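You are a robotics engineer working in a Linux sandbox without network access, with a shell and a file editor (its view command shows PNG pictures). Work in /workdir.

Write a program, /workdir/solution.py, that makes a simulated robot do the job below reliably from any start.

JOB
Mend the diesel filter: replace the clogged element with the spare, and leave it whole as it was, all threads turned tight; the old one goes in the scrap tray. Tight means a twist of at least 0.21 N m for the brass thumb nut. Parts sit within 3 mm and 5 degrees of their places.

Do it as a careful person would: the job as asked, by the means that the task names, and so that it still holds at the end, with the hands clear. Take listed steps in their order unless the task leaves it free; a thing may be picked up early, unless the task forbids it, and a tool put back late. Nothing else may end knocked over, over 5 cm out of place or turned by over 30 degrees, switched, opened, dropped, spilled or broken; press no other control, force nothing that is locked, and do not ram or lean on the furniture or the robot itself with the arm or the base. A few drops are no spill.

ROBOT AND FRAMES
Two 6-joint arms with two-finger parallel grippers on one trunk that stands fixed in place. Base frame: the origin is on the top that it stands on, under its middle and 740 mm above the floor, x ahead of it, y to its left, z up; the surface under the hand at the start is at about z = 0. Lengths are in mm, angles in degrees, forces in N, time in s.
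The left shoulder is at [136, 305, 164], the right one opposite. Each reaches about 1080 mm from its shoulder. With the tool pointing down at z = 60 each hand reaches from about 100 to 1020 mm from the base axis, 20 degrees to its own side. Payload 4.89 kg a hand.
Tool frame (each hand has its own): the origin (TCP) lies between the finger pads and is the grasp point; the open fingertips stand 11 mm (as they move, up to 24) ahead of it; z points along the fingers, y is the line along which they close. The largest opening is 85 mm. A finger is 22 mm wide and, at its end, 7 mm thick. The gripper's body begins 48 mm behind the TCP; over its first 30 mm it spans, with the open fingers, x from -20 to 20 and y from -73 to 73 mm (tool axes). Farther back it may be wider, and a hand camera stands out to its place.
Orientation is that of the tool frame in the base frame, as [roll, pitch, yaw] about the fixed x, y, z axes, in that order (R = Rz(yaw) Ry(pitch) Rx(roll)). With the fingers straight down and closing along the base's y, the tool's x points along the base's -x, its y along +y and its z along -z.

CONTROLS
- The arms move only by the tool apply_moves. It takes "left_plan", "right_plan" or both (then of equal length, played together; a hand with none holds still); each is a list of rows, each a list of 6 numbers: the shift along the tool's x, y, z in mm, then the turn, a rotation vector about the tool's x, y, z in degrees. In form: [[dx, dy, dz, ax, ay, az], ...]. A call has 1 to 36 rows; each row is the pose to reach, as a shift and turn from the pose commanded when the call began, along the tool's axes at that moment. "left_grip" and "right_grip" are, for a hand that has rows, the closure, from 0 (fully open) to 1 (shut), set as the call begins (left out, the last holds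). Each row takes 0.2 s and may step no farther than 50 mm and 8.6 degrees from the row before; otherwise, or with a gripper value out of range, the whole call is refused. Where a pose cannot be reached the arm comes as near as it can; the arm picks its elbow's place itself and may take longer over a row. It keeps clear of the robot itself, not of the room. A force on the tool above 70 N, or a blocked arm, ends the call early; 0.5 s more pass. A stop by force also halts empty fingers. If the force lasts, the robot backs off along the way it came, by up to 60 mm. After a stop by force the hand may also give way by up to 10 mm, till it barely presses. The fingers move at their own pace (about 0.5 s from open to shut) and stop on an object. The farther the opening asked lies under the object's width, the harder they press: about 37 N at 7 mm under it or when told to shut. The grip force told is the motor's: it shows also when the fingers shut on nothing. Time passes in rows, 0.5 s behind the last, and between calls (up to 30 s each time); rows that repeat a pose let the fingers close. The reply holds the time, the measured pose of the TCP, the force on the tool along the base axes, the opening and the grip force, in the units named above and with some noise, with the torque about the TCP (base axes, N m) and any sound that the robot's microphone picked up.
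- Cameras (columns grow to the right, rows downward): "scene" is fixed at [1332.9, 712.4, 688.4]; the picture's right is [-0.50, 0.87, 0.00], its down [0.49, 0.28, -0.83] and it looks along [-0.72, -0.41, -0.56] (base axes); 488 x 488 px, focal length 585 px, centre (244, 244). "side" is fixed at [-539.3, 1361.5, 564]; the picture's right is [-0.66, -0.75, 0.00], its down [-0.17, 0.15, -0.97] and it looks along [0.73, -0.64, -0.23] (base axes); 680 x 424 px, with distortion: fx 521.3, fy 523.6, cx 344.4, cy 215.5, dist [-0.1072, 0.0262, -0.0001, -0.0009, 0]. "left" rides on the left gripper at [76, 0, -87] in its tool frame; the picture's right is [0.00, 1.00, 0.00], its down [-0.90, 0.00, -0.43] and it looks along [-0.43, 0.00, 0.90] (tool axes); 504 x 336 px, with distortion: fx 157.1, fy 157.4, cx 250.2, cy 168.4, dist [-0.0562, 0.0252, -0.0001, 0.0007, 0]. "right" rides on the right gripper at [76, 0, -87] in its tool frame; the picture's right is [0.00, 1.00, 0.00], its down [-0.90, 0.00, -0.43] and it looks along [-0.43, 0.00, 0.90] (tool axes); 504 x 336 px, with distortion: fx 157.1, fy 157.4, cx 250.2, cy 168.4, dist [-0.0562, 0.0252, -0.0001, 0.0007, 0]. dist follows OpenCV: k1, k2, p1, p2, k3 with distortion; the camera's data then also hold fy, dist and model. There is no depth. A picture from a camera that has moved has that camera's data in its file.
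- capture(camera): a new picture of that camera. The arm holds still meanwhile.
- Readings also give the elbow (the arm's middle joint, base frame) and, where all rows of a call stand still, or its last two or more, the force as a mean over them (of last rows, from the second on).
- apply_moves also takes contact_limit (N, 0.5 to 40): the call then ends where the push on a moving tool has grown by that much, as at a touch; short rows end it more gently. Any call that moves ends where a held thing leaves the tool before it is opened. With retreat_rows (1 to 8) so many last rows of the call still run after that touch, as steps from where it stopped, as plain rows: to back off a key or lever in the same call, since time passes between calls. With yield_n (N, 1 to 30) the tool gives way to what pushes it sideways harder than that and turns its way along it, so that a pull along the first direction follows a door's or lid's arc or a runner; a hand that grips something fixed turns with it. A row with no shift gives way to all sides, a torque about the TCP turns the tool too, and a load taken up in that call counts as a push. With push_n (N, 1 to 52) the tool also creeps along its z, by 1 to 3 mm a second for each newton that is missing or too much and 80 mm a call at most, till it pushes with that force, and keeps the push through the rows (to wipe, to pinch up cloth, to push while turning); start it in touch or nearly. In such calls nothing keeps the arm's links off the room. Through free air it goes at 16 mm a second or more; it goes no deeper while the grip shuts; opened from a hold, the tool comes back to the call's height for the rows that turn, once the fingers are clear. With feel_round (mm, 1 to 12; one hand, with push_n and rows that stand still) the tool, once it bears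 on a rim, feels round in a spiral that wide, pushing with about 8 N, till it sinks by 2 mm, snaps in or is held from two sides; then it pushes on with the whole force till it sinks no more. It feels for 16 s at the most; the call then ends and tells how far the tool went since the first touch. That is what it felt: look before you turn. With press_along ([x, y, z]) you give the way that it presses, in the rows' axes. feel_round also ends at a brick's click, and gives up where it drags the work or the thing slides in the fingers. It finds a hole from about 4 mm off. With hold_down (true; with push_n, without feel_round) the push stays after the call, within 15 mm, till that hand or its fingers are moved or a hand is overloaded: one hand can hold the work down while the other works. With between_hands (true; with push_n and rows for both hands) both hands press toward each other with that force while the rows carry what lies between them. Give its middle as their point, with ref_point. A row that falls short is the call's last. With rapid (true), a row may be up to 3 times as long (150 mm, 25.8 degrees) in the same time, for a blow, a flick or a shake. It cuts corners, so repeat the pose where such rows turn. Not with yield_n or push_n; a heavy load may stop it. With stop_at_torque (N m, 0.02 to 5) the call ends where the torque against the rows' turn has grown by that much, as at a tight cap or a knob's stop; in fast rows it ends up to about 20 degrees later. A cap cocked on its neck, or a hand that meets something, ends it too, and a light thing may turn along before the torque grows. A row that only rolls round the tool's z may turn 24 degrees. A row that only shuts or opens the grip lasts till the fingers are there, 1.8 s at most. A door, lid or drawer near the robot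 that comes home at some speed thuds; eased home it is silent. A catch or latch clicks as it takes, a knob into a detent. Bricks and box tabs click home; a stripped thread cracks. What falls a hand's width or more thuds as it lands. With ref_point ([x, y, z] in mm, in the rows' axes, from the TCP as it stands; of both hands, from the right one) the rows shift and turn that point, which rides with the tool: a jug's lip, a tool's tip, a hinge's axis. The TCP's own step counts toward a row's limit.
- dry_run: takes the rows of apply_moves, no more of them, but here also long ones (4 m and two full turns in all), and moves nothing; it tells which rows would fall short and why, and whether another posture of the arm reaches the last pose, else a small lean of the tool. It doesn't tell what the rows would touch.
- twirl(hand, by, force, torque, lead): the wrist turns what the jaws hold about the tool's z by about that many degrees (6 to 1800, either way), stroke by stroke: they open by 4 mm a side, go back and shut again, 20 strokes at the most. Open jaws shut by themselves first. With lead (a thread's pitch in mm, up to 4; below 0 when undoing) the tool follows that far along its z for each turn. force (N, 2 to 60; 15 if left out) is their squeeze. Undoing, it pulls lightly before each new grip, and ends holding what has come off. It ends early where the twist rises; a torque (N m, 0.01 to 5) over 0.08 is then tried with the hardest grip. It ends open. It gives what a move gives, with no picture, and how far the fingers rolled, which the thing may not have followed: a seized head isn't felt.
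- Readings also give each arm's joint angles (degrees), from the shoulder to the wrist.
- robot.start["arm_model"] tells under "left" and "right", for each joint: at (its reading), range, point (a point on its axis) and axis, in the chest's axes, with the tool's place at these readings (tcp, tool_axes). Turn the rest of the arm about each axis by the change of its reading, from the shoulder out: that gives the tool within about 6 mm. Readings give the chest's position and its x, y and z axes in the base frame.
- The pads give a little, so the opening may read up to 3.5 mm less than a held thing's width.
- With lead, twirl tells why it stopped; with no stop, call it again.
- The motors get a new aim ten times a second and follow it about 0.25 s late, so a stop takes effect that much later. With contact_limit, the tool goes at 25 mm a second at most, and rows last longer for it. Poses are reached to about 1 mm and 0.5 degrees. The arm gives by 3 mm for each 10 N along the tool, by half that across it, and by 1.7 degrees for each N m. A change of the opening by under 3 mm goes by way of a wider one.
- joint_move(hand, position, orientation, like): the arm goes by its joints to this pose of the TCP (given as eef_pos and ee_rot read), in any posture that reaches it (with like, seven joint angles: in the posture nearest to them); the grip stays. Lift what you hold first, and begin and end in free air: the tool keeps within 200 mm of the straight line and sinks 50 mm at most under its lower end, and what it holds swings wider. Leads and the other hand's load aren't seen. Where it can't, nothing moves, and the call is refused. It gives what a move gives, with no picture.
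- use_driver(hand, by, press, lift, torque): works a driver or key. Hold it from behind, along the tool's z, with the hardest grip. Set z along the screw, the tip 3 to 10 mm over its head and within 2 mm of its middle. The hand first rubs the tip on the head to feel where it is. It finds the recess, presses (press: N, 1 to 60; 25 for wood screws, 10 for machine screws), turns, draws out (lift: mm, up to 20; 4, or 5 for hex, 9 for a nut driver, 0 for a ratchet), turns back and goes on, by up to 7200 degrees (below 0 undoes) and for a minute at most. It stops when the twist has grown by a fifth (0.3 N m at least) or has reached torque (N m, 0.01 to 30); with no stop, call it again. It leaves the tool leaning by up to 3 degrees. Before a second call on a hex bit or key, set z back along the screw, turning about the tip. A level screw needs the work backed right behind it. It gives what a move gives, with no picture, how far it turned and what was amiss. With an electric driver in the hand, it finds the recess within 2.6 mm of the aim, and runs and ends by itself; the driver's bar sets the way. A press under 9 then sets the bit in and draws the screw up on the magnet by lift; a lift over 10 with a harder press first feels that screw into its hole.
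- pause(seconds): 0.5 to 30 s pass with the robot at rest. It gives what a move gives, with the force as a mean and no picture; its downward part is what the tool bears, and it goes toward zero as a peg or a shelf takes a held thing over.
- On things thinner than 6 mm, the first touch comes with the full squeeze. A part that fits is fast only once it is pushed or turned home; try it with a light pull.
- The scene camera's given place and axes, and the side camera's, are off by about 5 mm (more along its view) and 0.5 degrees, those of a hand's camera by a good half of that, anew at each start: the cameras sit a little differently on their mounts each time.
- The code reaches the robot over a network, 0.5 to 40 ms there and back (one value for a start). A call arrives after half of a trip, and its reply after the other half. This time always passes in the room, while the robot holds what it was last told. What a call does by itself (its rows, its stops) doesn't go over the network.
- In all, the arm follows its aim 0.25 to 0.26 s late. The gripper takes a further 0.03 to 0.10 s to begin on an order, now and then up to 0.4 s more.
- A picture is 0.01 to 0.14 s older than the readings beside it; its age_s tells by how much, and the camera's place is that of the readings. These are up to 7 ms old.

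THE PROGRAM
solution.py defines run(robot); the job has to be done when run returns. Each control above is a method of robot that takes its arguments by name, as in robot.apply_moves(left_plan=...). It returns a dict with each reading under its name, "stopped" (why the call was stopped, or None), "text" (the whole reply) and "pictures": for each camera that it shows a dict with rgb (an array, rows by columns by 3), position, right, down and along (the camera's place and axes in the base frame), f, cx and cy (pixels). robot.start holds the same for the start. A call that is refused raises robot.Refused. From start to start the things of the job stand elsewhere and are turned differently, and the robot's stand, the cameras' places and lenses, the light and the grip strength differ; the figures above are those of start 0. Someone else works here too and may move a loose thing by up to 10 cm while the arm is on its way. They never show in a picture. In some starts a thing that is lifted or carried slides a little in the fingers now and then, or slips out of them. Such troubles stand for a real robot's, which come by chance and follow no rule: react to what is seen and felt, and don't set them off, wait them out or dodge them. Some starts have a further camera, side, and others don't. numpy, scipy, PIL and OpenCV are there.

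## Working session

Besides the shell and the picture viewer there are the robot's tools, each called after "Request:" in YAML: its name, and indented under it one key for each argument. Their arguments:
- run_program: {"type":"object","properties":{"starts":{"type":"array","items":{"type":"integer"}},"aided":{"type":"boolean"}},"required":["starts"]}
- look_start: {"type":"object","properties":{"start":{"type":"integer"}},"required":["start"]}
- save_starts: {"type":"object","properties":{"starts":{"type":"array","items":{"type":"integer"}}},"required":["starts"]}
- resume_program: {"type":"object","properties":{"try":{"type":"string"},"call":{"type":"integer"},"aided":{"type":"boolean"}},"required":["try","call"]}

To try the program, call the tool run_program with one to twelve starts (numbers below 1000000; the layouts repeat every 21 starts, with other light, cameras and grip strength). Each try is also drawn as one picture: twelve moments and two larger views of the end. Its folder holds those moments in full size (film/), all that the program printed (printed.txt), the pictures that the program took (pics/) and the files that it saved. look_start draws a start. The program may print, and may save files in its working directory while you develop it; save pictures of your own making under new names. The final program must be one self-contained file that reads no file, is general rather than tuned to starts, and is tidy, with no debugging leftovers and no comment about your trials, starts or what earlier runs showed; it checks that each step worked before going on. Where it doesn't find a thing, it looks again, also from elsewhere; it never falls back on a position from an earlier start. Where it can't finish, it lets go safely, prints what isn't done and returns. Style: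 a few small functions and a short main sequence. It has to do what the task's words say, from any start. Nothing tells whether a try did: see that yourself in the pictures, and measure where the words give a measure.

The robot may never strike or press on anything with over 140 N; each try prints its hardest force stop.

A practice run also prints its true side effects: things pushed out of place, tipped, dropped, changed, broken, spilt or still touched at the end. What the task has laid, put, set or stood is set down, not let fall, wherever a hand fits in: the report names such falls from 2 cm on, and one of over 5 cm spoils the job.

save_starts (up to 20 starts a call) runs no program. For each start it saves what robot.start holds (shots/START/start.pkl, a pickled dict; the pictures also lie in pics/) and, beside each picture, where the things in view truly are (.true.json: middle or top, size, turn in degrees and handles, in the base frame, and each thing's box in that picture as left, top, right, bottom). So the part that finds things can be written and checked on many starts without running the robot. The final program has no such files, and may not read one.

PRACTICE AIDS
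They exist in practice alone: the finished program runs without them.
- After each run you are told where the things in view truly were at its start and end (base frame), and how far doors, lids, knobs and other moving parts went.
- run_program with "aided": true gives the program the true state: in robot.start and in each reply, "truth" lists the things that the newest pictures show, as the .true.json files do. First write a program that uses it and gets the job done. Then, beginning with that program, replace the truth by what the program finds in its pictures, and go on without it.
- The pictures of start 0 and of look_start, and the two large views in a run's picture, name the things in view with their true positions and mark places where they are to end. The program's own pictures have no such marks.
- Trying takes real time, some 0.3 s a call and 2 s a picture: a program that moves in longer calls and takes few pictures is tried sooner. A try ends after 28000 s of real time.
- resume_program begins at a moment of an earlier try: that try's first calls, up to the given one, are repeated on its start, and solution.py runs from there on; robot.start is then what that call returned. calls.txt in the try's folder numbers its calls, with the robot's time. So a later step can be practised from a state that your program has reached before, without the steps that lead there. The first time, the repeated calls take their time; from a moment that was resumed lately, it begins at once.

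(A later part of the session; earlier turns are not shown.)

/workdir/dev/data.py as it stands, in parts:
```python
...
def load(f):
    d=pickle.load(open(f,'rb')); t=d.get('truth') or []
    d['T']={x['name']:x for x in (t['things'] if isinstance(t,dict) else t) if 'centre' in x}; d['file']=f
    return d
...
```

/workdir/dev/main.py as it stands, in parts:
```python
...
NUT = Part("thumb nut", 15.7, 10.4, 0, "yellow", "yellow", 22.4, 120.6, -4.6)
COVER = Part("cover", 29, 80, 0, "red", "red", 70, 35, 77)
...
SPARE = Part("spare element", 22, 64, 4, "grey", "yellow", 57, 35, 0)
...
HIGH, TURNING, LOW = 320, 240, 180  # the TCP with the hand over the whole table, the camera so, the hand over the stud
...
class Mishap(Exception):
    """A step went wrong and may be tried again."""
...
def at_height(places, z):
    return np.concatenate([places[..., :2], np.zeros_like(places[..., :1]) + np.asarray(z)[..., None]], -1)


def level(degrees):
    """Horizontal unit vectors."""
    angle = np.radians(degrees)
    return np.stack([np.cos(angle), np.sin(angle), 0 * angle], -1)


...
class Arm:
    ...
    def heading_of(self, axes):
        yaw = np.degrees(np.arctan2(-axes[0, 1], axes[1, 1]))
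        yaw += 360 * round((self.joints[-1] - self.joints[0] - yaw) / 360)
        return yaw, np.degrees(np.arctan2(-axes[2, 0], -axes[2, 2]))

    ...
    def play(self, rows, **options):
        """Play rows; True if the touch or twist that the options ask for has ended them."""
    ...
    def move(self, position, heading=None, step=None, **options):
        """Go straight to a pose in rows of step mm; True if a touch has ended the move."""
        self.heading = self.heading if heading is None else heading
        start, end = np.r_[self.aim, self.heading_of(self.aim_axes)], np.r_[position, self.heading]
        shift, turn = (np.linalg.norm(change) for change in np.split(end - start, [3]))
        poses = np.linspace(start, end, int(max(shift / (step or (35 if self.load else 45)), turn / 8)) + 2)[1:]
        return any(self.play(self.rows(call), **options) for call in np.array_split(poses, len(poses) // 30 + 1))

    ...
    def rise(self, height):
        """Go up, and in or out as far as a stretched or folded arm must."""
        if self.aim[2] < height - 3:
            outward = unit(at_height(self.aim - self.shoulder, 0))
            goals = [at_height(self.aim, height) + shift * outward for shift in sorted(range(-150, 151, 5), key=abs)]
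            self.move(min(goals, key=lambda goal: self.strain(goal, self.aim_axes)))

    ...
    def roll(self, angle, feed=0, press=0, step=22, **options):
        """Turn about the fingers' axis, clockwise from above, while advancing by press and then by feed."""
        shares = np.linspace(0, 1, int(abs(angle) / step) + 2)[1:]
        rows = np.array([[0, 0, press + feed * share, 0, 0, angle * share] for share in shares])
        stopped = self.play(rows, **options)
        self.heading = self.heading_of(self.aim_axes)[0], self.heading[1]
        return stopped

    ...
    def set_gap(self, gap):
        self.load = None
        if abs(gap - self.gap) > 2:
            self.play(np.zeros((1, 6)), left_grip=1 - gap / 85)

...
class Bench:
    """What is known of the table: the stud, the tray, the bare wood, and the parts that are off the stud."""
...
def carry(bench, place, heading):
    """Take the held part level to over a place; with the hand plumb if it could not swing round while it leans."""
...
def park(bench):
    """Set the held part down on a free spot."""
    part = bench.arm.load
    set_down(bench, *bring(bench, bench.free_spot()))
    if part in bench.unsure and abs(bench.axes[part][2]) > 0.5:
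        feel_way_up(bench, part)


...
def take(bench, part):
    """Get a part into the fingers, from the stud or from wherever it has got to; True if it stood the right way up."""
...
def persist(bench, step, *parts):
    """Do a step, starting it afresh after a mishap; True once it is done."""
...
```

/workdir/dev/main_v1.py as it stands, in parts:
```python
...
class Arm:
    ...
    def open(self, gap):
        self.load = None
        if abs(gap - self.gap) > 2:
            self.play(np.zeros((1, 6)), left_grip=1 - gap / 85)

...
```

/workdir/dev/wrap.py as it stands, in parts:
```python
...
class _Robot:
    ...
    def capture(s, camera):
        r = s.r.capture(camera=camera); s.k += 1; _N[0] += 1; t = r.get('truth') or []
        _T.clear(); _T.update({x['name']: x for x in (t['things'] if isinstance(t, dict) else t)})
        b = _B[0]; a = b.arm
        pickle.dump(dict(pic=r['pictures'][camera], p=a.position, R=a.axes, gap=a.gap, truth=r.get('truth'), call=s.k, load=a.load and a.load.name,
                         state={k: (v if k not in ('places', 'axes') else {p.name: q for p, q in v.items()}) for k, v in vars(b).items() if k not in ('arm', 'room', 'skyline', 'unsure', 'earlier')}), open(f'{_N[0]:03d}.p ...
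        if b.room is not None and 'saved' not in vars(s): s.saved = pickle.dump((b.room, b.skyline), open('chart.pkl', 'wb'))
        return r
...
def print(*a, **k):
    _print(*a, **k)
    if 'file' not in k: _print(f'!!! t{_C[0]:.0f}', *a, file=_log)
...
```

Request:
run_program:
  starts: [3003,3004,3005,3006,3007,3008,3009,3010,3011,3012,3013,3014]

```text
start 3003: the program ran to its end; ended at 542 s after 396 calls; force stops 0; side effects: none; picture: runs/045_start3003/film.png
truly, at the start (base frame, mm): spare middle [940.0, 355.0, 32.0], turned 54.0 degrees; filter cover middle [830.0, 320.0, 76.0], turned -180.0 degrees; brass thumb nut middle [830.0, 320.0, 124.0], turned -180.0 degrees; scrap tray top [694.0, 372.0, 4.0], turned -7.0 degrees; model boat leaflet middle [469.0, -20.0, 133.0], turned -90.0 degrees; scrap tray middle [694.0, 372.0, 15.0], turned 173.0 degrees; cabin roof middle [322.0, -20.0, 21.0], turned -90.0 degrees; roof rest middle [322.0, -20.0, 6.0], turned -90.0 degrees
truly, at the end (base frame, mm): spare middle [830.0, 320.0, 67.0], turned 54.0 degrees; filter cover middle [830.0, 320.0, 76.0], turned -180.0 degrees; brass thumb nut middle [830.0, 320.0, 123.0], turned 77.0 degrees; clogged element middle [695.0, 368.0, 36.0], turned -180.0 degrees; scrap tray top [694.0, 372.0, 4.0], turned -7.0 degrees; diesel filter leaflet middle [831.0, 143.0, 133.0], turned 180.0 degrees; model boat leaflet middle [469.0, -20.0, 133.0], turned -90.0 degrees; scrap tray middle [694.0, 372.0, 15.0], turned 173.0 degrees; cabin roof middle [322.0, -20.0, 21.0], turned -90.0 degrees; roof rest middle [322.0, -20.0, 6.0], turned -90.0 degrees
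truly, parts that move: nutcracker lever turns from 0 (shut) to 76 (open) degrees: -0 at the start, -0 to -0 on the way, -0 at the end
screw_down thumb nut: it slipped out of the fingers
The thumb nut is on its seat and tight at 0.39 N m.

start 3004: the program ran to its end; ended at 667 s after 542 calls; force stops 0; side effects: diesel cover on the floor; picture: runs/045_start3004/film.png
truly, at the start (base frame, mm): spare middle [769.0, 415.0, 32.0], turned -41.0 degrees; filter cover middle [830.0, 320.0, 76.0], turned -180.0 degrees; brass thumb nut middle [830.0, 320.0, 124.0], turned -180.0 degrees; scrap tray top [639.0, 328.0, 4.0], turned -16.0 degrees; model boat leaflet middle [469.0, -20.0, 133.0], turned -90.0 degrees; blue cabin middle [290.0, 390.0, 17.0], turned -90.0 degrees; scrap tray middle [639.0, 328.0, 15.0], turned 164.0 degrees; red cabin middle [290.0, 280.0, 21.0], turned -90.0 degrees; cabin roof middle [322.0, -20.0, 21.0], turned -90.0 degrees; roof rest middle [322.0, -20.0, 6.0], turned -90.0 degrees
truly, at the end (base frame, mm): spare middle [829.0, 320.0, 67.0], turned -42.0 degrees; pressure ring middle [830.0, 320.0, 105.0], turned -180.0 degrees; filter cover middle [589.0, 1.0, -710.0], turned 153.0 degrees; brass thumb nut middle [454.0, 332.0, 8.0], turned 103.0 degrees; clogged element middle [640.0, 330.0, 36.0], turned -174.0 degrees; scrap tray top [639.0, 328.0, 4.0], turned -16.0 degrees; model boat leaflet middle [469.0, -20.0, 133.0], turned -90.0 degrees; blue cabin middle [290.0, 390.0, 17.0], turned -90.0 degrees; red cabin middle [290.0, 280.0, 21.0], turned -90.0 degrees; scrap tray middle [639.0, 328.0, 15.0], turned 164.0 degrees; cabin roof middle [322.0, -20.0, 21.0], turned -90.0 degrees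; roof rest middle [322.0, -20.0, 6.0], turned -90.0 degrees
fit cover: it slipped out of the fingers
fit cover: it is nowhere to be seen
fit cover: it is nowhere to be seen
fit cover: it is nowhere to be seen
fit cover: it is nowhere to be seen
fit cover: it is nowhere to be seen
fit cover: it is nowhere to be seen
fit cover: it is nowhere to be seen
fit cover: it is nowhere to be seen
fit cover: it is nowhere to be seen
Not done: fit cover
Not done: screw down thumb nut

start 3005: the program ran to its end; ended at 483 s after 340 calls; force stops 0; side effects: none; picture: runs/045_start3005/film.png
truly, at the start (base frame, mm): spare middle [827.0, 450.0, 32.0], turned -113.0 degrees; filter cover middle [830.0, 320.0, 76.0], turned -180.0 degrees; brass thumb nut middle [830.0, 320.0, 124.0], turned -180.0 degrees; scrap tray top [619.0, 379.0, 4.0], turned -28.0 degrees; model boat leaflet middle [469.0, -20.0, 133.0], turned -90.0 degrees; cabin roof middle [322.0, -20.0, 21.0], turned -90.0 degrees; blue cabin middle [290.0, 390.0, 17.0], turned -90.0 degrees; roof rest middle [322.0, -20.0, 6.0], turned -90.0 degrees; red cabin middle [290.0, 280.0, 21.0], turned -90.0 degrees
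truly, at the end (base frame, mm): spare middle [829.0, 320.0, 67.0], turned -113.0 degrees; filter cover middle [829.0, 320.0, 76.0], turned -180.0 degrees; brass thumb nut middle [830.0, 320.0, 123.0], turned 74.0 degrees; clogged element middle [619.0, 376.0, 36.0], turned -179.0 degrees; scrap tray top [619.0, 379.0, 4.0], turned -28.0 degrees; diesel filter leaflet middle [860.0, 135.0, 133.0], turned -179.0 degrees; model boat leaflet middle [469.0, -20.0, 133.0], turned -90.0 degrees; scrap tray middle [619.0, 379.0, 15.0], turned 152.0 degrees; cabin roof middle [322.0, -20.0, 21.0], turned -90.0 degrees; roof rest middle [322.0, -20.0, 6.0], turned -90.0 degrees
The thumb nut is on its seat and tight at 0.35 N m.

start 3006: the program ran to its end; ended at 497 s after 356 calls; force stops 0; side effects: none; picture: runs/045_start3006/film.png
truly, at the start (base frame, mm): spare middle [947.0, 318.0, 32.0], turned 99.0 degrees; filter cover middle [830.0, 320.0, 76.0], turned -180.0 degrees; brass thumb nut middle [830.0, 320.0, 124.0], turned -180.0 degrees; scrap tray top [626.0, 345.0, 4.0], turned -5.0 degrees; model boat leaflet middle [469.0, -20.0, 133.0], turned -90.0 degrees; fuse box leaflet middle [820.0, -81.0, 133.0], turned 0.0 degrees; cabin roof middle [322.0, -20.0, 21.0], turned -90.0 degrees; diesel filter leaflet middle [844.0, 132.0, 133.0], turned -180.0 degrees; roof rest middle [322.0, -20.0, 6.0], turned -90.0 degrees; large orange fuse middle [624.0, -265.0, 23.0], turned -90.0 degrees; large blue fuse middle [624.0, -305.0, 23.0], turned -90.0 degrees; blue cabin middle [290.0, 390.0, 17.0], turned -90.0 degrees; scrap tray middle [626.0, 345.0, 15.0], turned 175.0 degrees; black relay middle [570.0, -320.0, 26.0],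 turned 0.0 degrees; red cabin middle [290.0, 280.0, 21.0], turned -90.0 degrees
truly, at the end (base frame, mm): spare middle [830.0, 320.0, 67.0], turned 129.0 degrees; filter cover middle [831.0, 321.0, 76.0], turned 180.0 degrees; brass thumb nut middle [830.0, 320.0, 123.0], turned 77.0 degrees; clogged element middle [622.0, 347.0, 36.0], turned -180.0 degrees; scrap tray top [626.0, 345.0, 4.0], turned -5.0 degrees; model boat leaflet middle [469.0, -20.0, 133.0], turned -90.0 degrees; diesel filter leaflet middle [844.0, 132.0, 133.0], turned -180.0 degrees; fuse box leaflet middle [820.0, -81.0, 133.0], turned 0.0 degrees; scrap tray middle [626.0, 345.0, 15.0], turned 175.0 degrees; cabin roof middle [322.0, -20.0, 21.0], turned -90.0 degrees; roof rest middle [322.0, -20.0, 6.0], turned -90.0 degrees; large orange fuse middle [624.0, -265.0, 23.0], turned -90.0 degrees; large blue fuse middle [624.0, -305.0, 23.0], turned -90.0 degrees; black relay middle [570.0, -320.0, 26.0], turned 0.0 degrees
truly, parts that move: nutcracker lever turns from 0 (shut) to 76 (open) degrees: -0 at the start, -0 to -0 on the way, -0 at the end
The thumb nut is on its seat and tight at 0.36 N m.

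start 3007: the program ran to its end; ended at 514 s after 359 calls; force stops 0; side effects: none; picture: runs/045_start3007/film.png
truly, at the start (base frame, mm): spare middle [947.0, 404.0, 32.0], turned 32.0 degrees; filter cover middle [830.0, 320.0, 76.0], turned -180.0 degrees; brass thumb nut middle [830.0, 320.0, 124.0], turned -180.0 degrees; scrap tray top [661.0, 384.0, 4.0], turned -34.0 degrees; model boat leaflet middle [469.0, -20.0, 133.0], turned -90.0 degrees; blue cabin middle [290.0, 390.0, 17.0], turned -90.0 degrees; scrap tray middle [661.0, 384.0, 15.0], turned 146.0 degrees; cabin roof middle [322.0, -20.0, 21.0], turned -90.0 degrees
truly, at the end (base frame, mm): spare middle [831.0, 320.0, 67.0], turned 32.0 degrees; filter cover middle [830.0, 321.0, 76.0], turned 179.0 degrees; brass thumb nut middle [830.0, 320.0, 123.0], turned 78.0 degrees; clogged element middle [660.0, 384.0, 36.0], turned 180.0 degrees; scrap tray top [661.0, 384.0, 4.0], turned -34.0 degrees; diesel filter leaflet middle [851.0, 147.0, 133.0], turned 179.0 degrees; model boat leaflet middle [469.0, -20.0, 133.0], turned -90.0 degrees; scrap tray middle [661.0, 384.0, 15.0], turned 146.0 degrees; cabin roof middle [322.0, -20.0, 21.0], turned -90.0 degrees
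The thumb nut is on its seat and tight at 0.43 N m.

start 3008: the program ran to its end; ended at 527 s after 383 calls; force stops 0; side effects: none; picture: runs/045_start3008/film.png
truly, at the start (base frame, mm): spare middle [992.0, 305.0, 32.0], turned 166.0 degrees; filter cover middle [830.0, 320.0, 76.0], turned -180.0 degrees; brass thumb nut middle [830.0, 320.0, 124.0], turned -180.0 degrees; scrap tray top [633.0, 409.0, 4.0], turned -6.0 degrees; model boat leaflet middle [469.0, -20.0, 133.0], turned -90.0 degrees; cabin roof middle [322.0, -20.0, 21.0], turned -90.0 degrees; model hull middle [205.0, -20.0, 26.0], turned -90.0 degrees; red cabin middle [290.0, 280.0, 21.0], turned -90.0 degrees; scrap tray middle [633.0, 409.0, 15.0], turned 174.0 degrees
truly, at the end (base frame, mm): spare middle [830.0, 320.0, 67.0], turned -149.0 degrees; filter cover middle [830.0, 320.0, 76.0], turned 180.0 degrees; brass thumb nut middle [830.0, 320.0, 123.0], turned 78.0 degrees; clogged element middle [634.0, 409.0, 36.0], turned 180.0 degrees; scrap tray top [633.0, 409.0, 4.0], turned -6.0 degrees; model boat leaflet middle [469.0, -20.0, 133.0], turned -90.0 degrees; diesel filter leaflet middle [830.0, 143.0, 133.0], turned -180.0 degrees; cabin roof middle [322.0, -20.0, 21.0], turned -90.0 degrees; scrap tray middle [633.0, 409.0, 15.0], turned 174.0 degrees; model hull middle [205.0, -20.0, 26.0], turned -90.0 degrees; red cabin middle [290.0, 280.0, 21.0], turned -90.0 degrees
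truly, parts that move: nutcracker lever turns from 0 (shut) to 76 (open) degrees: -0 at the start, -0 to -0 on the way, -0 at the end; kitchen scale tare button slides from 0 (shut) to 2 (open) mm: -0 at the start, -0 to -0 on the way, -0 at the end
fit spare element: it slipped out of the fingers
The thumb nut is on its seat and tight at 0.35 N m.

start 3009: the program ran to its end; ended at 504 s after 356 calls; force stops 0; side effects: none; picture: runs/045_start3009/film.png
truly, at the start (base frame, mm): spare middle [883.0, 428.0, 32.0], turned -113.0 degrees; filter cover middle [830.0, 320.0, 76.0], turned -180.0 degrees; brass thumb nut middle [830.0, 320.0, 124.0], turned -180.0 degrees; scrap tray top [653.0, 380.0, 4.0], turned -12.0 degrees; model boat leaflet middle [469.0, -20.0, 133.0], turned -90.0 degrees; fuse box leaflet middle [820.0, -81.0, 133.0], turned 0.0 degrees; large orange fuse middle [624.0, -265.0, 23.0], turned -90.0 degrees; cabin roof middle [322.0, -20.0, 21.0], turned -90.0 degrees; roof rest middle [322.0, -20.0, 6.0], turned -90.0 degrees; large blue fuse middle [624.0, -305.0, 23.0], turned -90.0 degrees; black relay middle [570.0, -320.0, 26.0], turned 0.0 degrees; diesel filter leaflet middle [841.0, 140.0, 133.0], turned 178.0 degrees; scrap tray middle [653.0, 380.0, 15.0], turned 168.0 degrees; blue cabin middle [290.0, 390.0, 17.0], turned -90.0 degrees
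truly, at the end (base frame, mm): spare middle [830.0, 319.0, 67.0], turned -112.0 degrees; filter cover middle [829.0, 320.0, 76.0], turned -180.0 degrees; brass thumb nut middle [830.0, 320.0, 123.0], turned 75.0 degrees; clogged element middle [652.0, 384.0, 36.0], turned 179.0 degrees; scrap tray top [653.0, 380.0, 4.0], turned -12.0 degrees; model boat leaflet middle [469.0, -20.0, 133.0], turned -90.0 degrees; diesel filter leaflet middle [841.0, 140.0, 133.0], turned 178.0 degrees; fuse box leaflet middle [820.0, -81.0, 133.0], turned 0.0 degrees; scrap tray middle [653.0, 380.0, 15.0], turned 168.0 degrees; large orange fuse middle [624.0, -265.0, 23.0], turned -90.0 degrees; cabin roof middle [322.0, -20.0, 21.0], turned -90.0 degrees; roof rest middle [322.0, -20.0, 6.0], turned -90.0 degrees; large blue fuse middle [624.0, -305.0, 23.0], turned -90.0 degrees; black relay middle [570.0, -320.0, 26.0], turned 0.0 degrees
The thumb nut is on its seat and tight at 0.40 N m.

start 3010: the program ran to its end; ended at 498 s after 341 calls; force stops 0; side effects: none; picture: runs/045_start3010/film.png
truly, at the start (base frame, mm): spare middle [951.0, 391.0, 32.0], turned -131.0 degrees; filter cover middle [830.0, 320.0, 76.0], turned -180.0 degrees; brass thumb nut middle [830.0, 320.0, 124.0], turned -180.0 degrees; scrap tray top [634.0, 333.0, 4.0], turned 2.0 degrees; model boat leaflet middle [469.0, -20.0, 133.0], turned -90.0 degrees; blue cabin middle [290.0, 390.0, 17.0], turned -90.0 degrees; cabin roof middle [322.0, -20.0, 21.0], turned -90.0 degrees; scrap tray middle [634.0, 333.0, 15.0], turned -178.0 degrees; roof rest middle [322.0, -20.0, 6.0], turned -90.0 degrees
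truly, at the end (base frame, mm): spare middle [830.0, 320.0, 67.0], turned -133.0 degrees; filter cover middle [831.0, 320.0, 76.0], turned -175.0 degrees; brass thumb nut middle [830.0, 320.0, 123.0], turned 72.0 degrees; clogged element middle [631.0, 333.0, 36.0], turned 180.0 degrees; scrap tray top [634.0, 333.0, 4.0], turned 2.0 degrees; diesel filter leaflet middle [840.0, 131.0, 133.0], turned 180.0 degrees; model boat leaflet middle [469.0, -20.0, 133.0], turned -90.0 degrees; scrap tray middle [634.0, 333.0, 15.0], turned -178.0 degrees; cabin roof middle [322.0, -20.0, 21.0], turned -90.0 degrees
truly, parts that move: nutcracker lever turns from 0 (shut) to 76 (open) degrees: -0 at the start, -0 to -0 on the way, -0 at the end
The thumb nut is on its seat and tight at 0.37 N m.

start 3011: the program ran to its end; ended at 501 s after 361 calls; force stops 0; side effects: none; picture: runs/045_start3011/film.png
truly, at the start (base frame, mm): spare middle [1022.0, 339.0, 32.0], turned -104.0 degrees; filter cover middle [830.0, 320.0, 76.0], turned -180.0 degrees; brass thumb nut middle [830.0, 320.0, 124.0], turned -180.0 degrees; scrap tray top [624.0, 331.0, 4.0], turned -8.0 degrees; model boat leaflet middle [469.0, -20.0, 133.0], turned -90.0 degrees; blue cabin middle [290.0, 390.0, 17.0], turned -90.0 degrees; red cabin middle [290.0, 280.0, 21.0], turned -90.0 degrees; cabin roof middle [322.0, -20.0, 21.0], turned -90.0 degrees; scrap tray middle [624.0, 331.0, 15.0], turned 172.0 degrees
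truly, at the end (base frame, mm): spare middle [830.0, 320.0, 67.0], turned -104.0 degrees; filter cover middle [830.0, 319.0, 76.0], turned 180.0 degrees; brass thumb nut middle [830.0, 320.0, 123.0], turned 72.0 degrees; clogged element middle [622.0, 330.0, 36.0], turned 180.0 degrees; scrap tray top [624.0, 331.0, 4.0], turned -8.0 degrees; diesel filter leaflet middle [847.0, 134.0, 133.0], turned -179.0 degrees; model boat leaflet middle [469.0, -20.0, 133.0], turned -90.0 degrees; scrap tray middle [624.0, 331.0, 15.0], turned 172.0 degrees; cabin roof middle [322.0, -20.0, 21.0], turned -90.0 degrees
truly, parts that move: nutcracker lever turns from 0 (shut) to 76 (open) degrees: -0 at the start, -0 to -0 on the way, -0 at the end; candle drawer slides from 0 (shut) to 335 (open) mm: 0 at the start, 0 to 0 on the way, 0 at the end
The thumb nut is on its seat and tight at 0.40 N m.

start 3012: the program ran to its end; ended at 498 s after 352 calls; force stops 0; side effects: none; picture: runs/045_start3012/film.png
truly, at the start (base frame, mm): spare middle [954.0, 388.0, 32.0], turned 12.0 degrees; filter cover middle [830.0, 320.0, 76.0], turned -180.0 degrees; brass thumb nut middle [830.0, 320.0, 124.0], turned -180.0 degrees; scrap tray top [653.0, 360.0, 4.0], turned 10.0 degrees; model boat leaflet middle [469.0, -20.0, 133.0], turned -90.0 degrees; fuse box leaflet middle [820.0, -81.0, 133.0], turned 0.0 degrees; blue cabin middle [290.0, 390.0, 17.0], turned -90.0 degrees; cabin roof middle [322.0, -20.0, 21.0], turned -90.0 degrees; scrap tray middle [653.0, 360.0, 15.0], turned -170.0 degrees; roof rest middle [322.0, -20.0, 6.0], turned -90.0 degrees; diesel filter leaflet middle [856.0, 144.0, 133.0], turned -179.0 degrees; red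 cabin middle [290.0, 280.0, 21.0], turned -90.0 degrees; large orange fuse middle [624.0, -265.0, 23.0], turned -90.0 degrees; large blue fuse middle [624.0, -305.0, 23.0], turned -90.0 degrees
truly, at the end (base frame, mm): spare middle [830.0, 321.0, 67.0], turned 13.0 degrees; filter cover middle [830.0, 321.0, 76.0], turned 177.0 degrees; brass thumb nut middle [830.0, 320.0, 123.0], turned 83.0 degrees; clogged element middle [660.0, 364.0, 36.0], turned 174.0 degrees; scrap tray top [653.0, 360.0, 4.0], turned 10.0 degrees; model boat leaflet middle [469.0, -20.0, 133.0], turned -90.0 degrees; diesel filter leaflet middle [856.0, 144.0, 133.0], turned -179.0 degrees; scrap tray middle [653.0, 360.0, 15.0], turned -170.0 degrees; fuse box leaflet middle [820.0, -81.0, 133.0], turned 0.0 degrees; cabin roof middle [322.0, -20.0, 21.0], turned -90.0 degrees; roof rest middle [322.0, -20.0, 6.0], turned -90.0 degrees; large orange fuse middle [624.0, -265.0, 23.0], turned -90.0 degrees; large blue fuse middle [624.0, -305.0, 23.0], turned -90.0 degrees
truly, parts that move: nutcracker lever turns from 0 (shut) to 76 (open) degrees: -0 at the start, -0 to -0 on the way, -0 at the end
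The thumb nut is on its seat and tight at 0.37 N m.

start 3013: the program ran to its end; ended at 484 s after 338 calls; force stops 0; side effects: none; picture: runs/045_start3013/film.png
truly, at the start (base frame, mm): spare middle [1024.0, 336.0, 32.0], turned -31.0 degrees; filter cover middle [830.0, 320.0, 76.0], turned -180.0 degrees; brass thumb nut middle [830.0, 320.0, 124.0], turned -180.0 degrees; scrap tray top [615.0, 350.0, 4.0], turned 17.0 degrees; model boat leaflet middle [469.0, -20.0, 133.0], turned -90.0 degrees; fuse box leaflet middle [820.0, -81.0, 133.0], turned 0.0 degrees; large orange fuse middle [624.0, -265.0, 23.0], turned -90.0 degrees; cabin roof middle [322.0, -20.0, 21.0], turned -90.0 degrees; diesel filter leaflet middle [814.0, 139.0, 133.0], turned 178.0 degrees; roof rest middle [322.0, -20.0, 6.0], turned -90.0 degrees; large blue fuse middle [624.0, -305.0, 23.0], turned -90.0 degrees; blue cabin middle [290.0, 390.0, 17.0], turned -90.0 degrees; red cabin middle [290.0, 280.0, 21.0], turned -90.0 degrees
truly, at the end (base frame, mm): spare middle [829.0, 320.0, 67.0], turned -31.0 degrees; filter cover middle [830.0, 321.0, 76.0], turned -180.0 degrees; brass thumb nut middle [830.0, 320.0, 123.0], turned 72.0 degrees; clogged element middle [610.0, 359.0, 36.0], turned 179.0 degrees; scrap tray top [615.0, 350.0, 4.0], turned 17.0 degrees; model boat leaflet middle [469.0, -20.0, 133.0], turned -90.0 degrees; diesel filter leaflet middle [814.0, 139.0, 133.0], turned 178.0 degrees; fuse box leaflet middle [820.0, -81.0, 133.0], turned 0.0 degrees; large orange fuse middle [624.0, -265.0, 23.0], turned -90.0 degrees; cabin roof middle [322.0, -20.0, 21.0], turned -90.0 degrees; scrap tray middle [615.0, 350.0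, 15.0], turned -163.0 degrees; roof rest middle [322.0, -20.0, 6.0], turned -90.0 degrees; large blue fuse middle [624.0, -305.0, 23.0], turned -90.0 degrees
truly, parts that move: nutcracker lever turns from 0 (shut) to 76 (open) degrees: -0 at the start, -0 to -0 on the way, -0 at the end
The thumb nut is on its seat and tight at 0.41 N m.

start 3014: the program ran to its end; ended at 484 s after 345 calls; force stops 0; side effects: none; picture: runs/045_start3014/film.png
truly, at the start (base frame, mm): spare middle [969.0, 344.0, 32.0], turned -80.0 degrees; filter cover middle [830.0, 320.0, 76.0], turned -180.0 degrees; brass thumb nut middle [830.0, 320.0, 124.0], turned -180.0 degrees; scrap tray top [642.0, 354.0, 4.0], turned -10.0 degrees; model boat leaflet middle [469.0, -20.0, 133.0], turned -90.0 degrees; diesel filter leaflet middle [814.0, 134.0, 133.0], turned 179.0 degrees; fuse box leaflet middle [820.0, -81.0, 133.0], turned 0.0 degrees; cabin roof middle [322.0, -20.0, 21.0], turned -90.0 degrees; roof rest middle [322.0, -20.0, 6.0], turned -90.0 degrees; blue cabin middle [290.0, 390.0, 17.0], turned -90.0 degrees; scrap tray middle [642.0, 354.0, 15.0], turned 170.0 degrees; large orange fuse middle [624.0, -265.0, 23.0], turned -90.0 degrees
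truly, at the end (base frame, mm): spare middle [829.0, 320.0, 67.0], turned -69.0 degrees; filter cover middle [830.0, 320.0, 76.0], turned -180.0 degrees; brass thumb nut middle [830.0, 320.0, 123.0], turned 74.0 degrees; clogged element middle [638.0, 353.0, 36.0], turned 180.0 degrees; scrap tray top [642.0, 354.0, 4.0], turned -10.0 degrees; model boat leaflet middle [469.0, -20.0, 133.0], turned -90.0 degrees; diesel filter leaflet middle [814.0, 134.0, 133.0], turned 179.0 degrees; scrap tray middle [642.0, 354.0, 15.0], turned 170.0 degrees; fuse box leaflet middle [820.0, -81.0, 133.0], turned 0.0 degrees; cabin roof middle [322.0, -20.0, 21.0], turned -90.0 degrees; roof rest middle [322.0, -20.0, 6.0], turned -90.0 degrees; large orange fuse middle [624.0, -265.0, 23.0], turned -90.0 degrees
truly, parts that move: nutcracker lever turns from 0 (shut) to 76 (open) degrees: -0 at the start, -0 to -0 on the way, -0 at the end
The thumb nut is on its seat and tight at 0.47 N m.
```

```bash
cd /workdir && tail -30 runs/045_start3012/calls.txt | awk '{printf "%s %s %s(%.1f); ", $1,$2,substr($4,1,3),$2-p; p=$2}'; echo; python3 - <<'E'
import json,glob
for f in sorted(glob.glob('/workdir/runs/045_start3004/pics/*_left.json')):
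    n=int(f.split('/')[-1][:3])
    if 255<=n<=295:
        j=json.load(open(f)); print(n,[round(x) for x in j['position']])
E
awk '$2>295 && $2<345' runs/045_start3004/calls.txt | awk '{printf "%s %s(%.1f); ", $1,substr($4,1,3),$2-p; p=$2}'
```

```text
323 464.4 app(464.4); 324 467.9 app(3.5); 325 468.6 app(0.7); 326 469.6 app(1.0); 327 476.1 app(6.5); 328 477.0 app(0.9); 329 478.6 app(1.6); 330 479.3 app(0.7); 331 480.0 app(0.7); 332 481.1 app(1.1); 333 481.8 app(0.7); 334 482.5 app(0.7); 335 483.2 app(0.7); 336 483.9 app(0.7); 337 484.6 app(0.7); 338 485.4 app(0.8); 339 486.1 app(0.7); 340 486.8 app(0.7); 341 487.5 app(0.7); 342 488.4 app(0.9); 343 489.1 app(0.7); 344 490.4 app(1.3); 345 490.4 cap(0.0); 346 491.3 app(0.9); 347 493.4 app(2.1); 348 494.1 app(0.7); 349 495.0 app(0.9); 350 495.7 app(0.7); 351 496.8 app(1.1); 352 497.7 app(0.9); 
258 [799, 440, 327]
264 [796, 439, 215]
276 [755, 322, 328]
278 [755, 322, 328]
282 [756, 320, 410]
285 [868, 391, 408]
287 [875, 258, 408]
290 [873, 257, 408]
292 [755, 318, 408]
294 [866, 389, 408]
212 app(295.9); 213 app(0.7); 214 cap(0.0); 215 app(1.0); 216 app(2.9); 217 app(0.7); 218 app(1.2); 219 app(1.1); 220 app(1.9); 221 cap(0.0); 222 dry(1.7); 223 app(1.7); 224 app(0.8); 225 app(1.1); 226 cap(0.0); 227 app(0.8); 228 app(2.9); 229 app(0.8); 230 app(1.3); 231 app(1.0); 232 dry(0.0); 233 app(1.6); 234 app(1.3); 235 app(1.2); 236 app(0.7); 237 app(0.7); 238 cap(0.1); 239 app(0.7); 240 cap(0.0); 241 app(1.0); 242 app(0.9); 243 app(0.8); 244 cap(0.0); 245 app(1.8); 246 cap(0.0); 247 app(2.7); 248 cap(0.1); 249 app(2.9); 250 app(0.8); 251 cap(0.0); 252 app(1.9); 253 cap(0.1); 254 app(1.7); 255 cap(0.0); 256 app(4.0); 257 app(0.7); 258 cap(0.0); 
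```

```bash
cd /workdir && cat > dev/e11.py <<'E'

def run(robot):
    if 'arm_model' not in robot.start:
        robot.start.update({'arm_model': {'left': {'point': [[60, 420, 0]]}}, 'chest position': [0, 0, 164]})
    b = Bench(robot); a = b.arm; b.stud = a.position[:2].copy()
    def state():
        t = robot.capture(camera='left').get('truth') or []
        t = t['things'] if isinstance(t, dict) else t
        t = {x['name']: x for x in t}
        n, c = t.get('brass thumb nut', {}), t.get('filter cover', {})
        return f"{n.get('yaw')}/{c.get('yaw')}"
    read = a.read
    def read2(r): read(r); a.r = r
    a.read = read2
    print(a.position, state(), robot.start['left_ft_force'], robot.start['left_ft_torque'], a.gap, robot.start['left_grip_force'])
    for i in range(22):
        a.roll(3)
        print(i + 1, f"{a.heading_of(a.axes)[0]:.0f}", state(), a.r['left_ft_torque'], a.r['left_ft_force'], a.gap)
    a.set_gap(50); print('open', state()); a.rise(HIGH); print('up', state())
E
cat dev/main.py dev/e11.py > solution.py
```

```text
(no output)
```

Request:
resume_program:
  try: "045_start3012"
  call: 332
  aided: true

```text
start 3012: the program ran to its end; ended at 501 s after 49 calls; force stops 0; side effects: none; picture: runs/046_start3012/film.png
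truly, at the start (base frame, mm): spare middle [954.0, 388.0, 32.0], turned 12.0 degrees; filter cover middle [830.0, 320.0, 76.0], turned -180.0 degrees; brass thumb nut middle [830.0, 320.0, 124.0], turned -180.0 degrees; scrap tray top [653.0, 360.0, 4.0], turned 10.0 degrees; model boat leaflet middle [469.0, -20.0, 133.0], turned -90.0 degrees; fuse box leaflet middle [820.0, -81.0, 133.0], turned 0.0 degrees; blue cabin middle [290.0, 390.0, 17.0], turned -90.0 degrees; cabin roof middle [322.0, -20.0, 21.0], turned -90.0 degrees; scrap tray middle [653.0, 360.0, 15.0], turned -170.0 degrees; roof rest middle [322.0, -20.0, 6.0], turned -90.0 degrees; diesel filter leaflet middle [856.0, 144.0, 133.0], turned -179.0 degrees; red cabin middle [290.0, 280.0, 21.0], turned -90.0 degrees; large orange fuse middle [624.0, -265.0, 23.0], turned -90.0 degrees; large blue fuse middle [624.0, -305.0, 23.0], turned -90.0 degrees
truly, at the end (base frame, mm): spare middle [830.0, 321.0, 67.0], turned 13.0 degrees; filter cover middle [830.0, 321.0, 76.0], turned 177.0 degrees; brass thumb nut middle [830.0, 320.0, 123.0], turned 77.0 degrees; clogged element middle [660.0, 364.0, 36.0], turned 174.0 degrees; scrap tray top [653.0, 360.0, 4.0], turned 10.0 degrees; model boat leaflet middle [469.0, -20.0, 133.0], turned -90.0 degrees; diesel filter leaflet middle [856.0, 144.0, 133.0], turned -179.0 degrees; scrap tray middle [653.0, 360.0, 15.0], turned -170.0 degrees; fuse box leaflet middle [820.0, -81.0, 133.0], turned 0.0 degrees; cabin roof middle [322.0, -20.0, 21.0], turned -90.0 degrees; roof rest middle [322.0, -20.0, 6.0], turned -90.0 degrees; large orange fuse middle [624.0, -265.0, 23.0], turned -90.0 degrees; large blue fuse middle [624.0, -305.0, 23.0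], turned -90.0 degrees
truly, parts that move: nutcracker lever turns from 0 (shut) to 76 (open) degrees: -0 at the start, -0 to -0 on the way, -0 at the end
[830.4 320.2 144.7] 90.0/177.0 [0.8, -4.3, 1.1] [-0.2, 0.06, 0.0] 31.9 34.6
1 0 87.0/177.0 [-0.18, -0.04, 0.31] [2.1, -4.1, 0.5] 31.9
2 -3 85.0/177.0 [0.01, 0.0, 0.34] [0.2, -4.2, 0.5] 31.9
3 -6 85.0/177.0 [-0.02, -0.05, 0.26] [1.9, -3.5, -0.9] 31.9
4 -9 85.0/177.0 [0.02, -0.01, 0.24] [-0.3, -0.9, -0.8] 31.9
5 -12 85.0/177.0 [0.06, -0.03, 0.14] [0.1, -1.2, -1.1] 31.6
6 -15 85.0/177.0 [-0.04, -0.02, 0.09] [0.2, 0.0, 0.2] 31.6
7 -18 85.0/177.0 [-0.01, 0.01, 0.13] [-0.5, -0.2, 0.7] 31.4
8 -21 84.0/177.0 [0.06, -0.08, 0.3] [0.3, -0.8, 0.5] 30.7
9 -24 83.0/177.0 [-0.02, 0.0, 0.44] [-0.1, 0.0, -0.5] 31.3
10 -26 81.0/177.0 [0.05, -0.1, 0.48] [-1.9, -0.8, 0.2] 31.3
11 -29 78.0/177.0 [0.04, 0.0, 0.53] [0.1, -0.2, 0.7] 31.3
12 -33 78.0/177.0 [0.01, -0.02, 0.46] [-3.2, -1.5, 0.6] 31.4
13 -36 78.0/177.0 [0.0, -0.02, 0.35] [-1.9, -3.1, -0.2] 31.4
14 -39 77.0/177.0 [0.09, -0.12, 0.24] [1.2, -0.1, -2.9] 31.9
15 -42 77.0/177.0 [0.0, -0.01, 0.36] [-0.4, 0.4, -1.8] 31.9
16 -45 77.0/177.0 [0.03, -0.03, 0.22] [0.0, -0.6, 0.3] 31.9
17 -48 77.0/177.0 [0.02, -0.01, 0.19] [0.1, 0.5, 0.0] 31.6
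18 -51 77.0/177.0 [-0.02, -0.03, 0.14] [0.8, -1.9, -0.1] 31.6
19 -54 77.0/177.0 [-0.05, 0.16, -0.05] [0.0, -0.8, 0.6] 31.5
20 -57 77.0/177.0 [-0.01, 0.03, 0.18] [-0.1, 0.1, -0.2] 30.9
21 -60 77.0/177.0 [0.0, -0.05, 0.4] [2.1, -0.2, -0.1] 31.1
22 -63 77.0/177.0 [0.0, -0.11, 0.52] [0.8, -0.2, -0.7] 31.1
open 77.0/177.0
up 77.0/177.0
```

```bash
cd /workdir && cat > dev/e12.py <<'E'

# experiment: let the cover fall beside the stud and follow where it goes
import random, time
def run(robot):
    b = Bench(robot); a = b.arm
    rng = random.Random(hash(tuple(np.round(robot.start['pictures']['scene']['position'], 1))))
    log = open('drops.txt', 'w', buffering=1)
    clock = [0]; read = a.read
    def read2(r): read(r); clock[0] = r['clock']
    a.read = read2
    def where(camera='left'):
        t = robot.capture(camera=camera).get('truth') or []
        t = t['things'] if isinstance(t, dict) else t
        return next(([*map(int, x['centre']), x['tilt']] for x in t if x['name'] == 'filter cover'), None)
    def ready(bench, part):
        for _ in range(5):
            if take(bench, part): return
            park(bench)
        raise Mishap('not upright')
    if not (persist(b, survey) and persist(b, put_aside, NUT) and persist(b, scrap, SPARE)): return
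    k = rng.randrange(3)
    while clock[0] < 620:
        if not persist(b, ready, COVER): return
        k += 1; theta = (15, 55, 90)[k % 3]; d = rng.uniform(25, 68)
        place = at_height(b.stud, 0) + d * level(theta)
        try:
            carry(b, at_height(b.stud, 0), (0, 0)); a.move(at_height(place, max(a.aim[2], 226)), (0, 0))
        except Mishap as m:
            print('skip', m, file=log); persist(b, free_hand); continue
        start = where()
        a.load = None; a.play(np.zeros((1, 6)), left_grip=1 - 72 / 85)
        path = []
        for i in range(14):
            path.append(where()); time.sleep(0.15 if i < 4 else 0.4)
            if len(path) > 1 and path[-1] == path[-2]: break
        print(dict(theta=theta, d=round(d), start=start, path=path), file=log)
        end = path[-1] or where('scene')
        if end is None or end[2] < 0:
            robot.pause(seconds=2); return
        b.axes.pop(COVER, None); b.places[COVER] = np.array(end[:3], float)
E
cat dev/main.py dev/e12.py > solution.py; (cd /tmp; python -B -c "import sys; sys.path.insert(0,'/workdir'); import solution; print('imports')")
```

```text
imports
```

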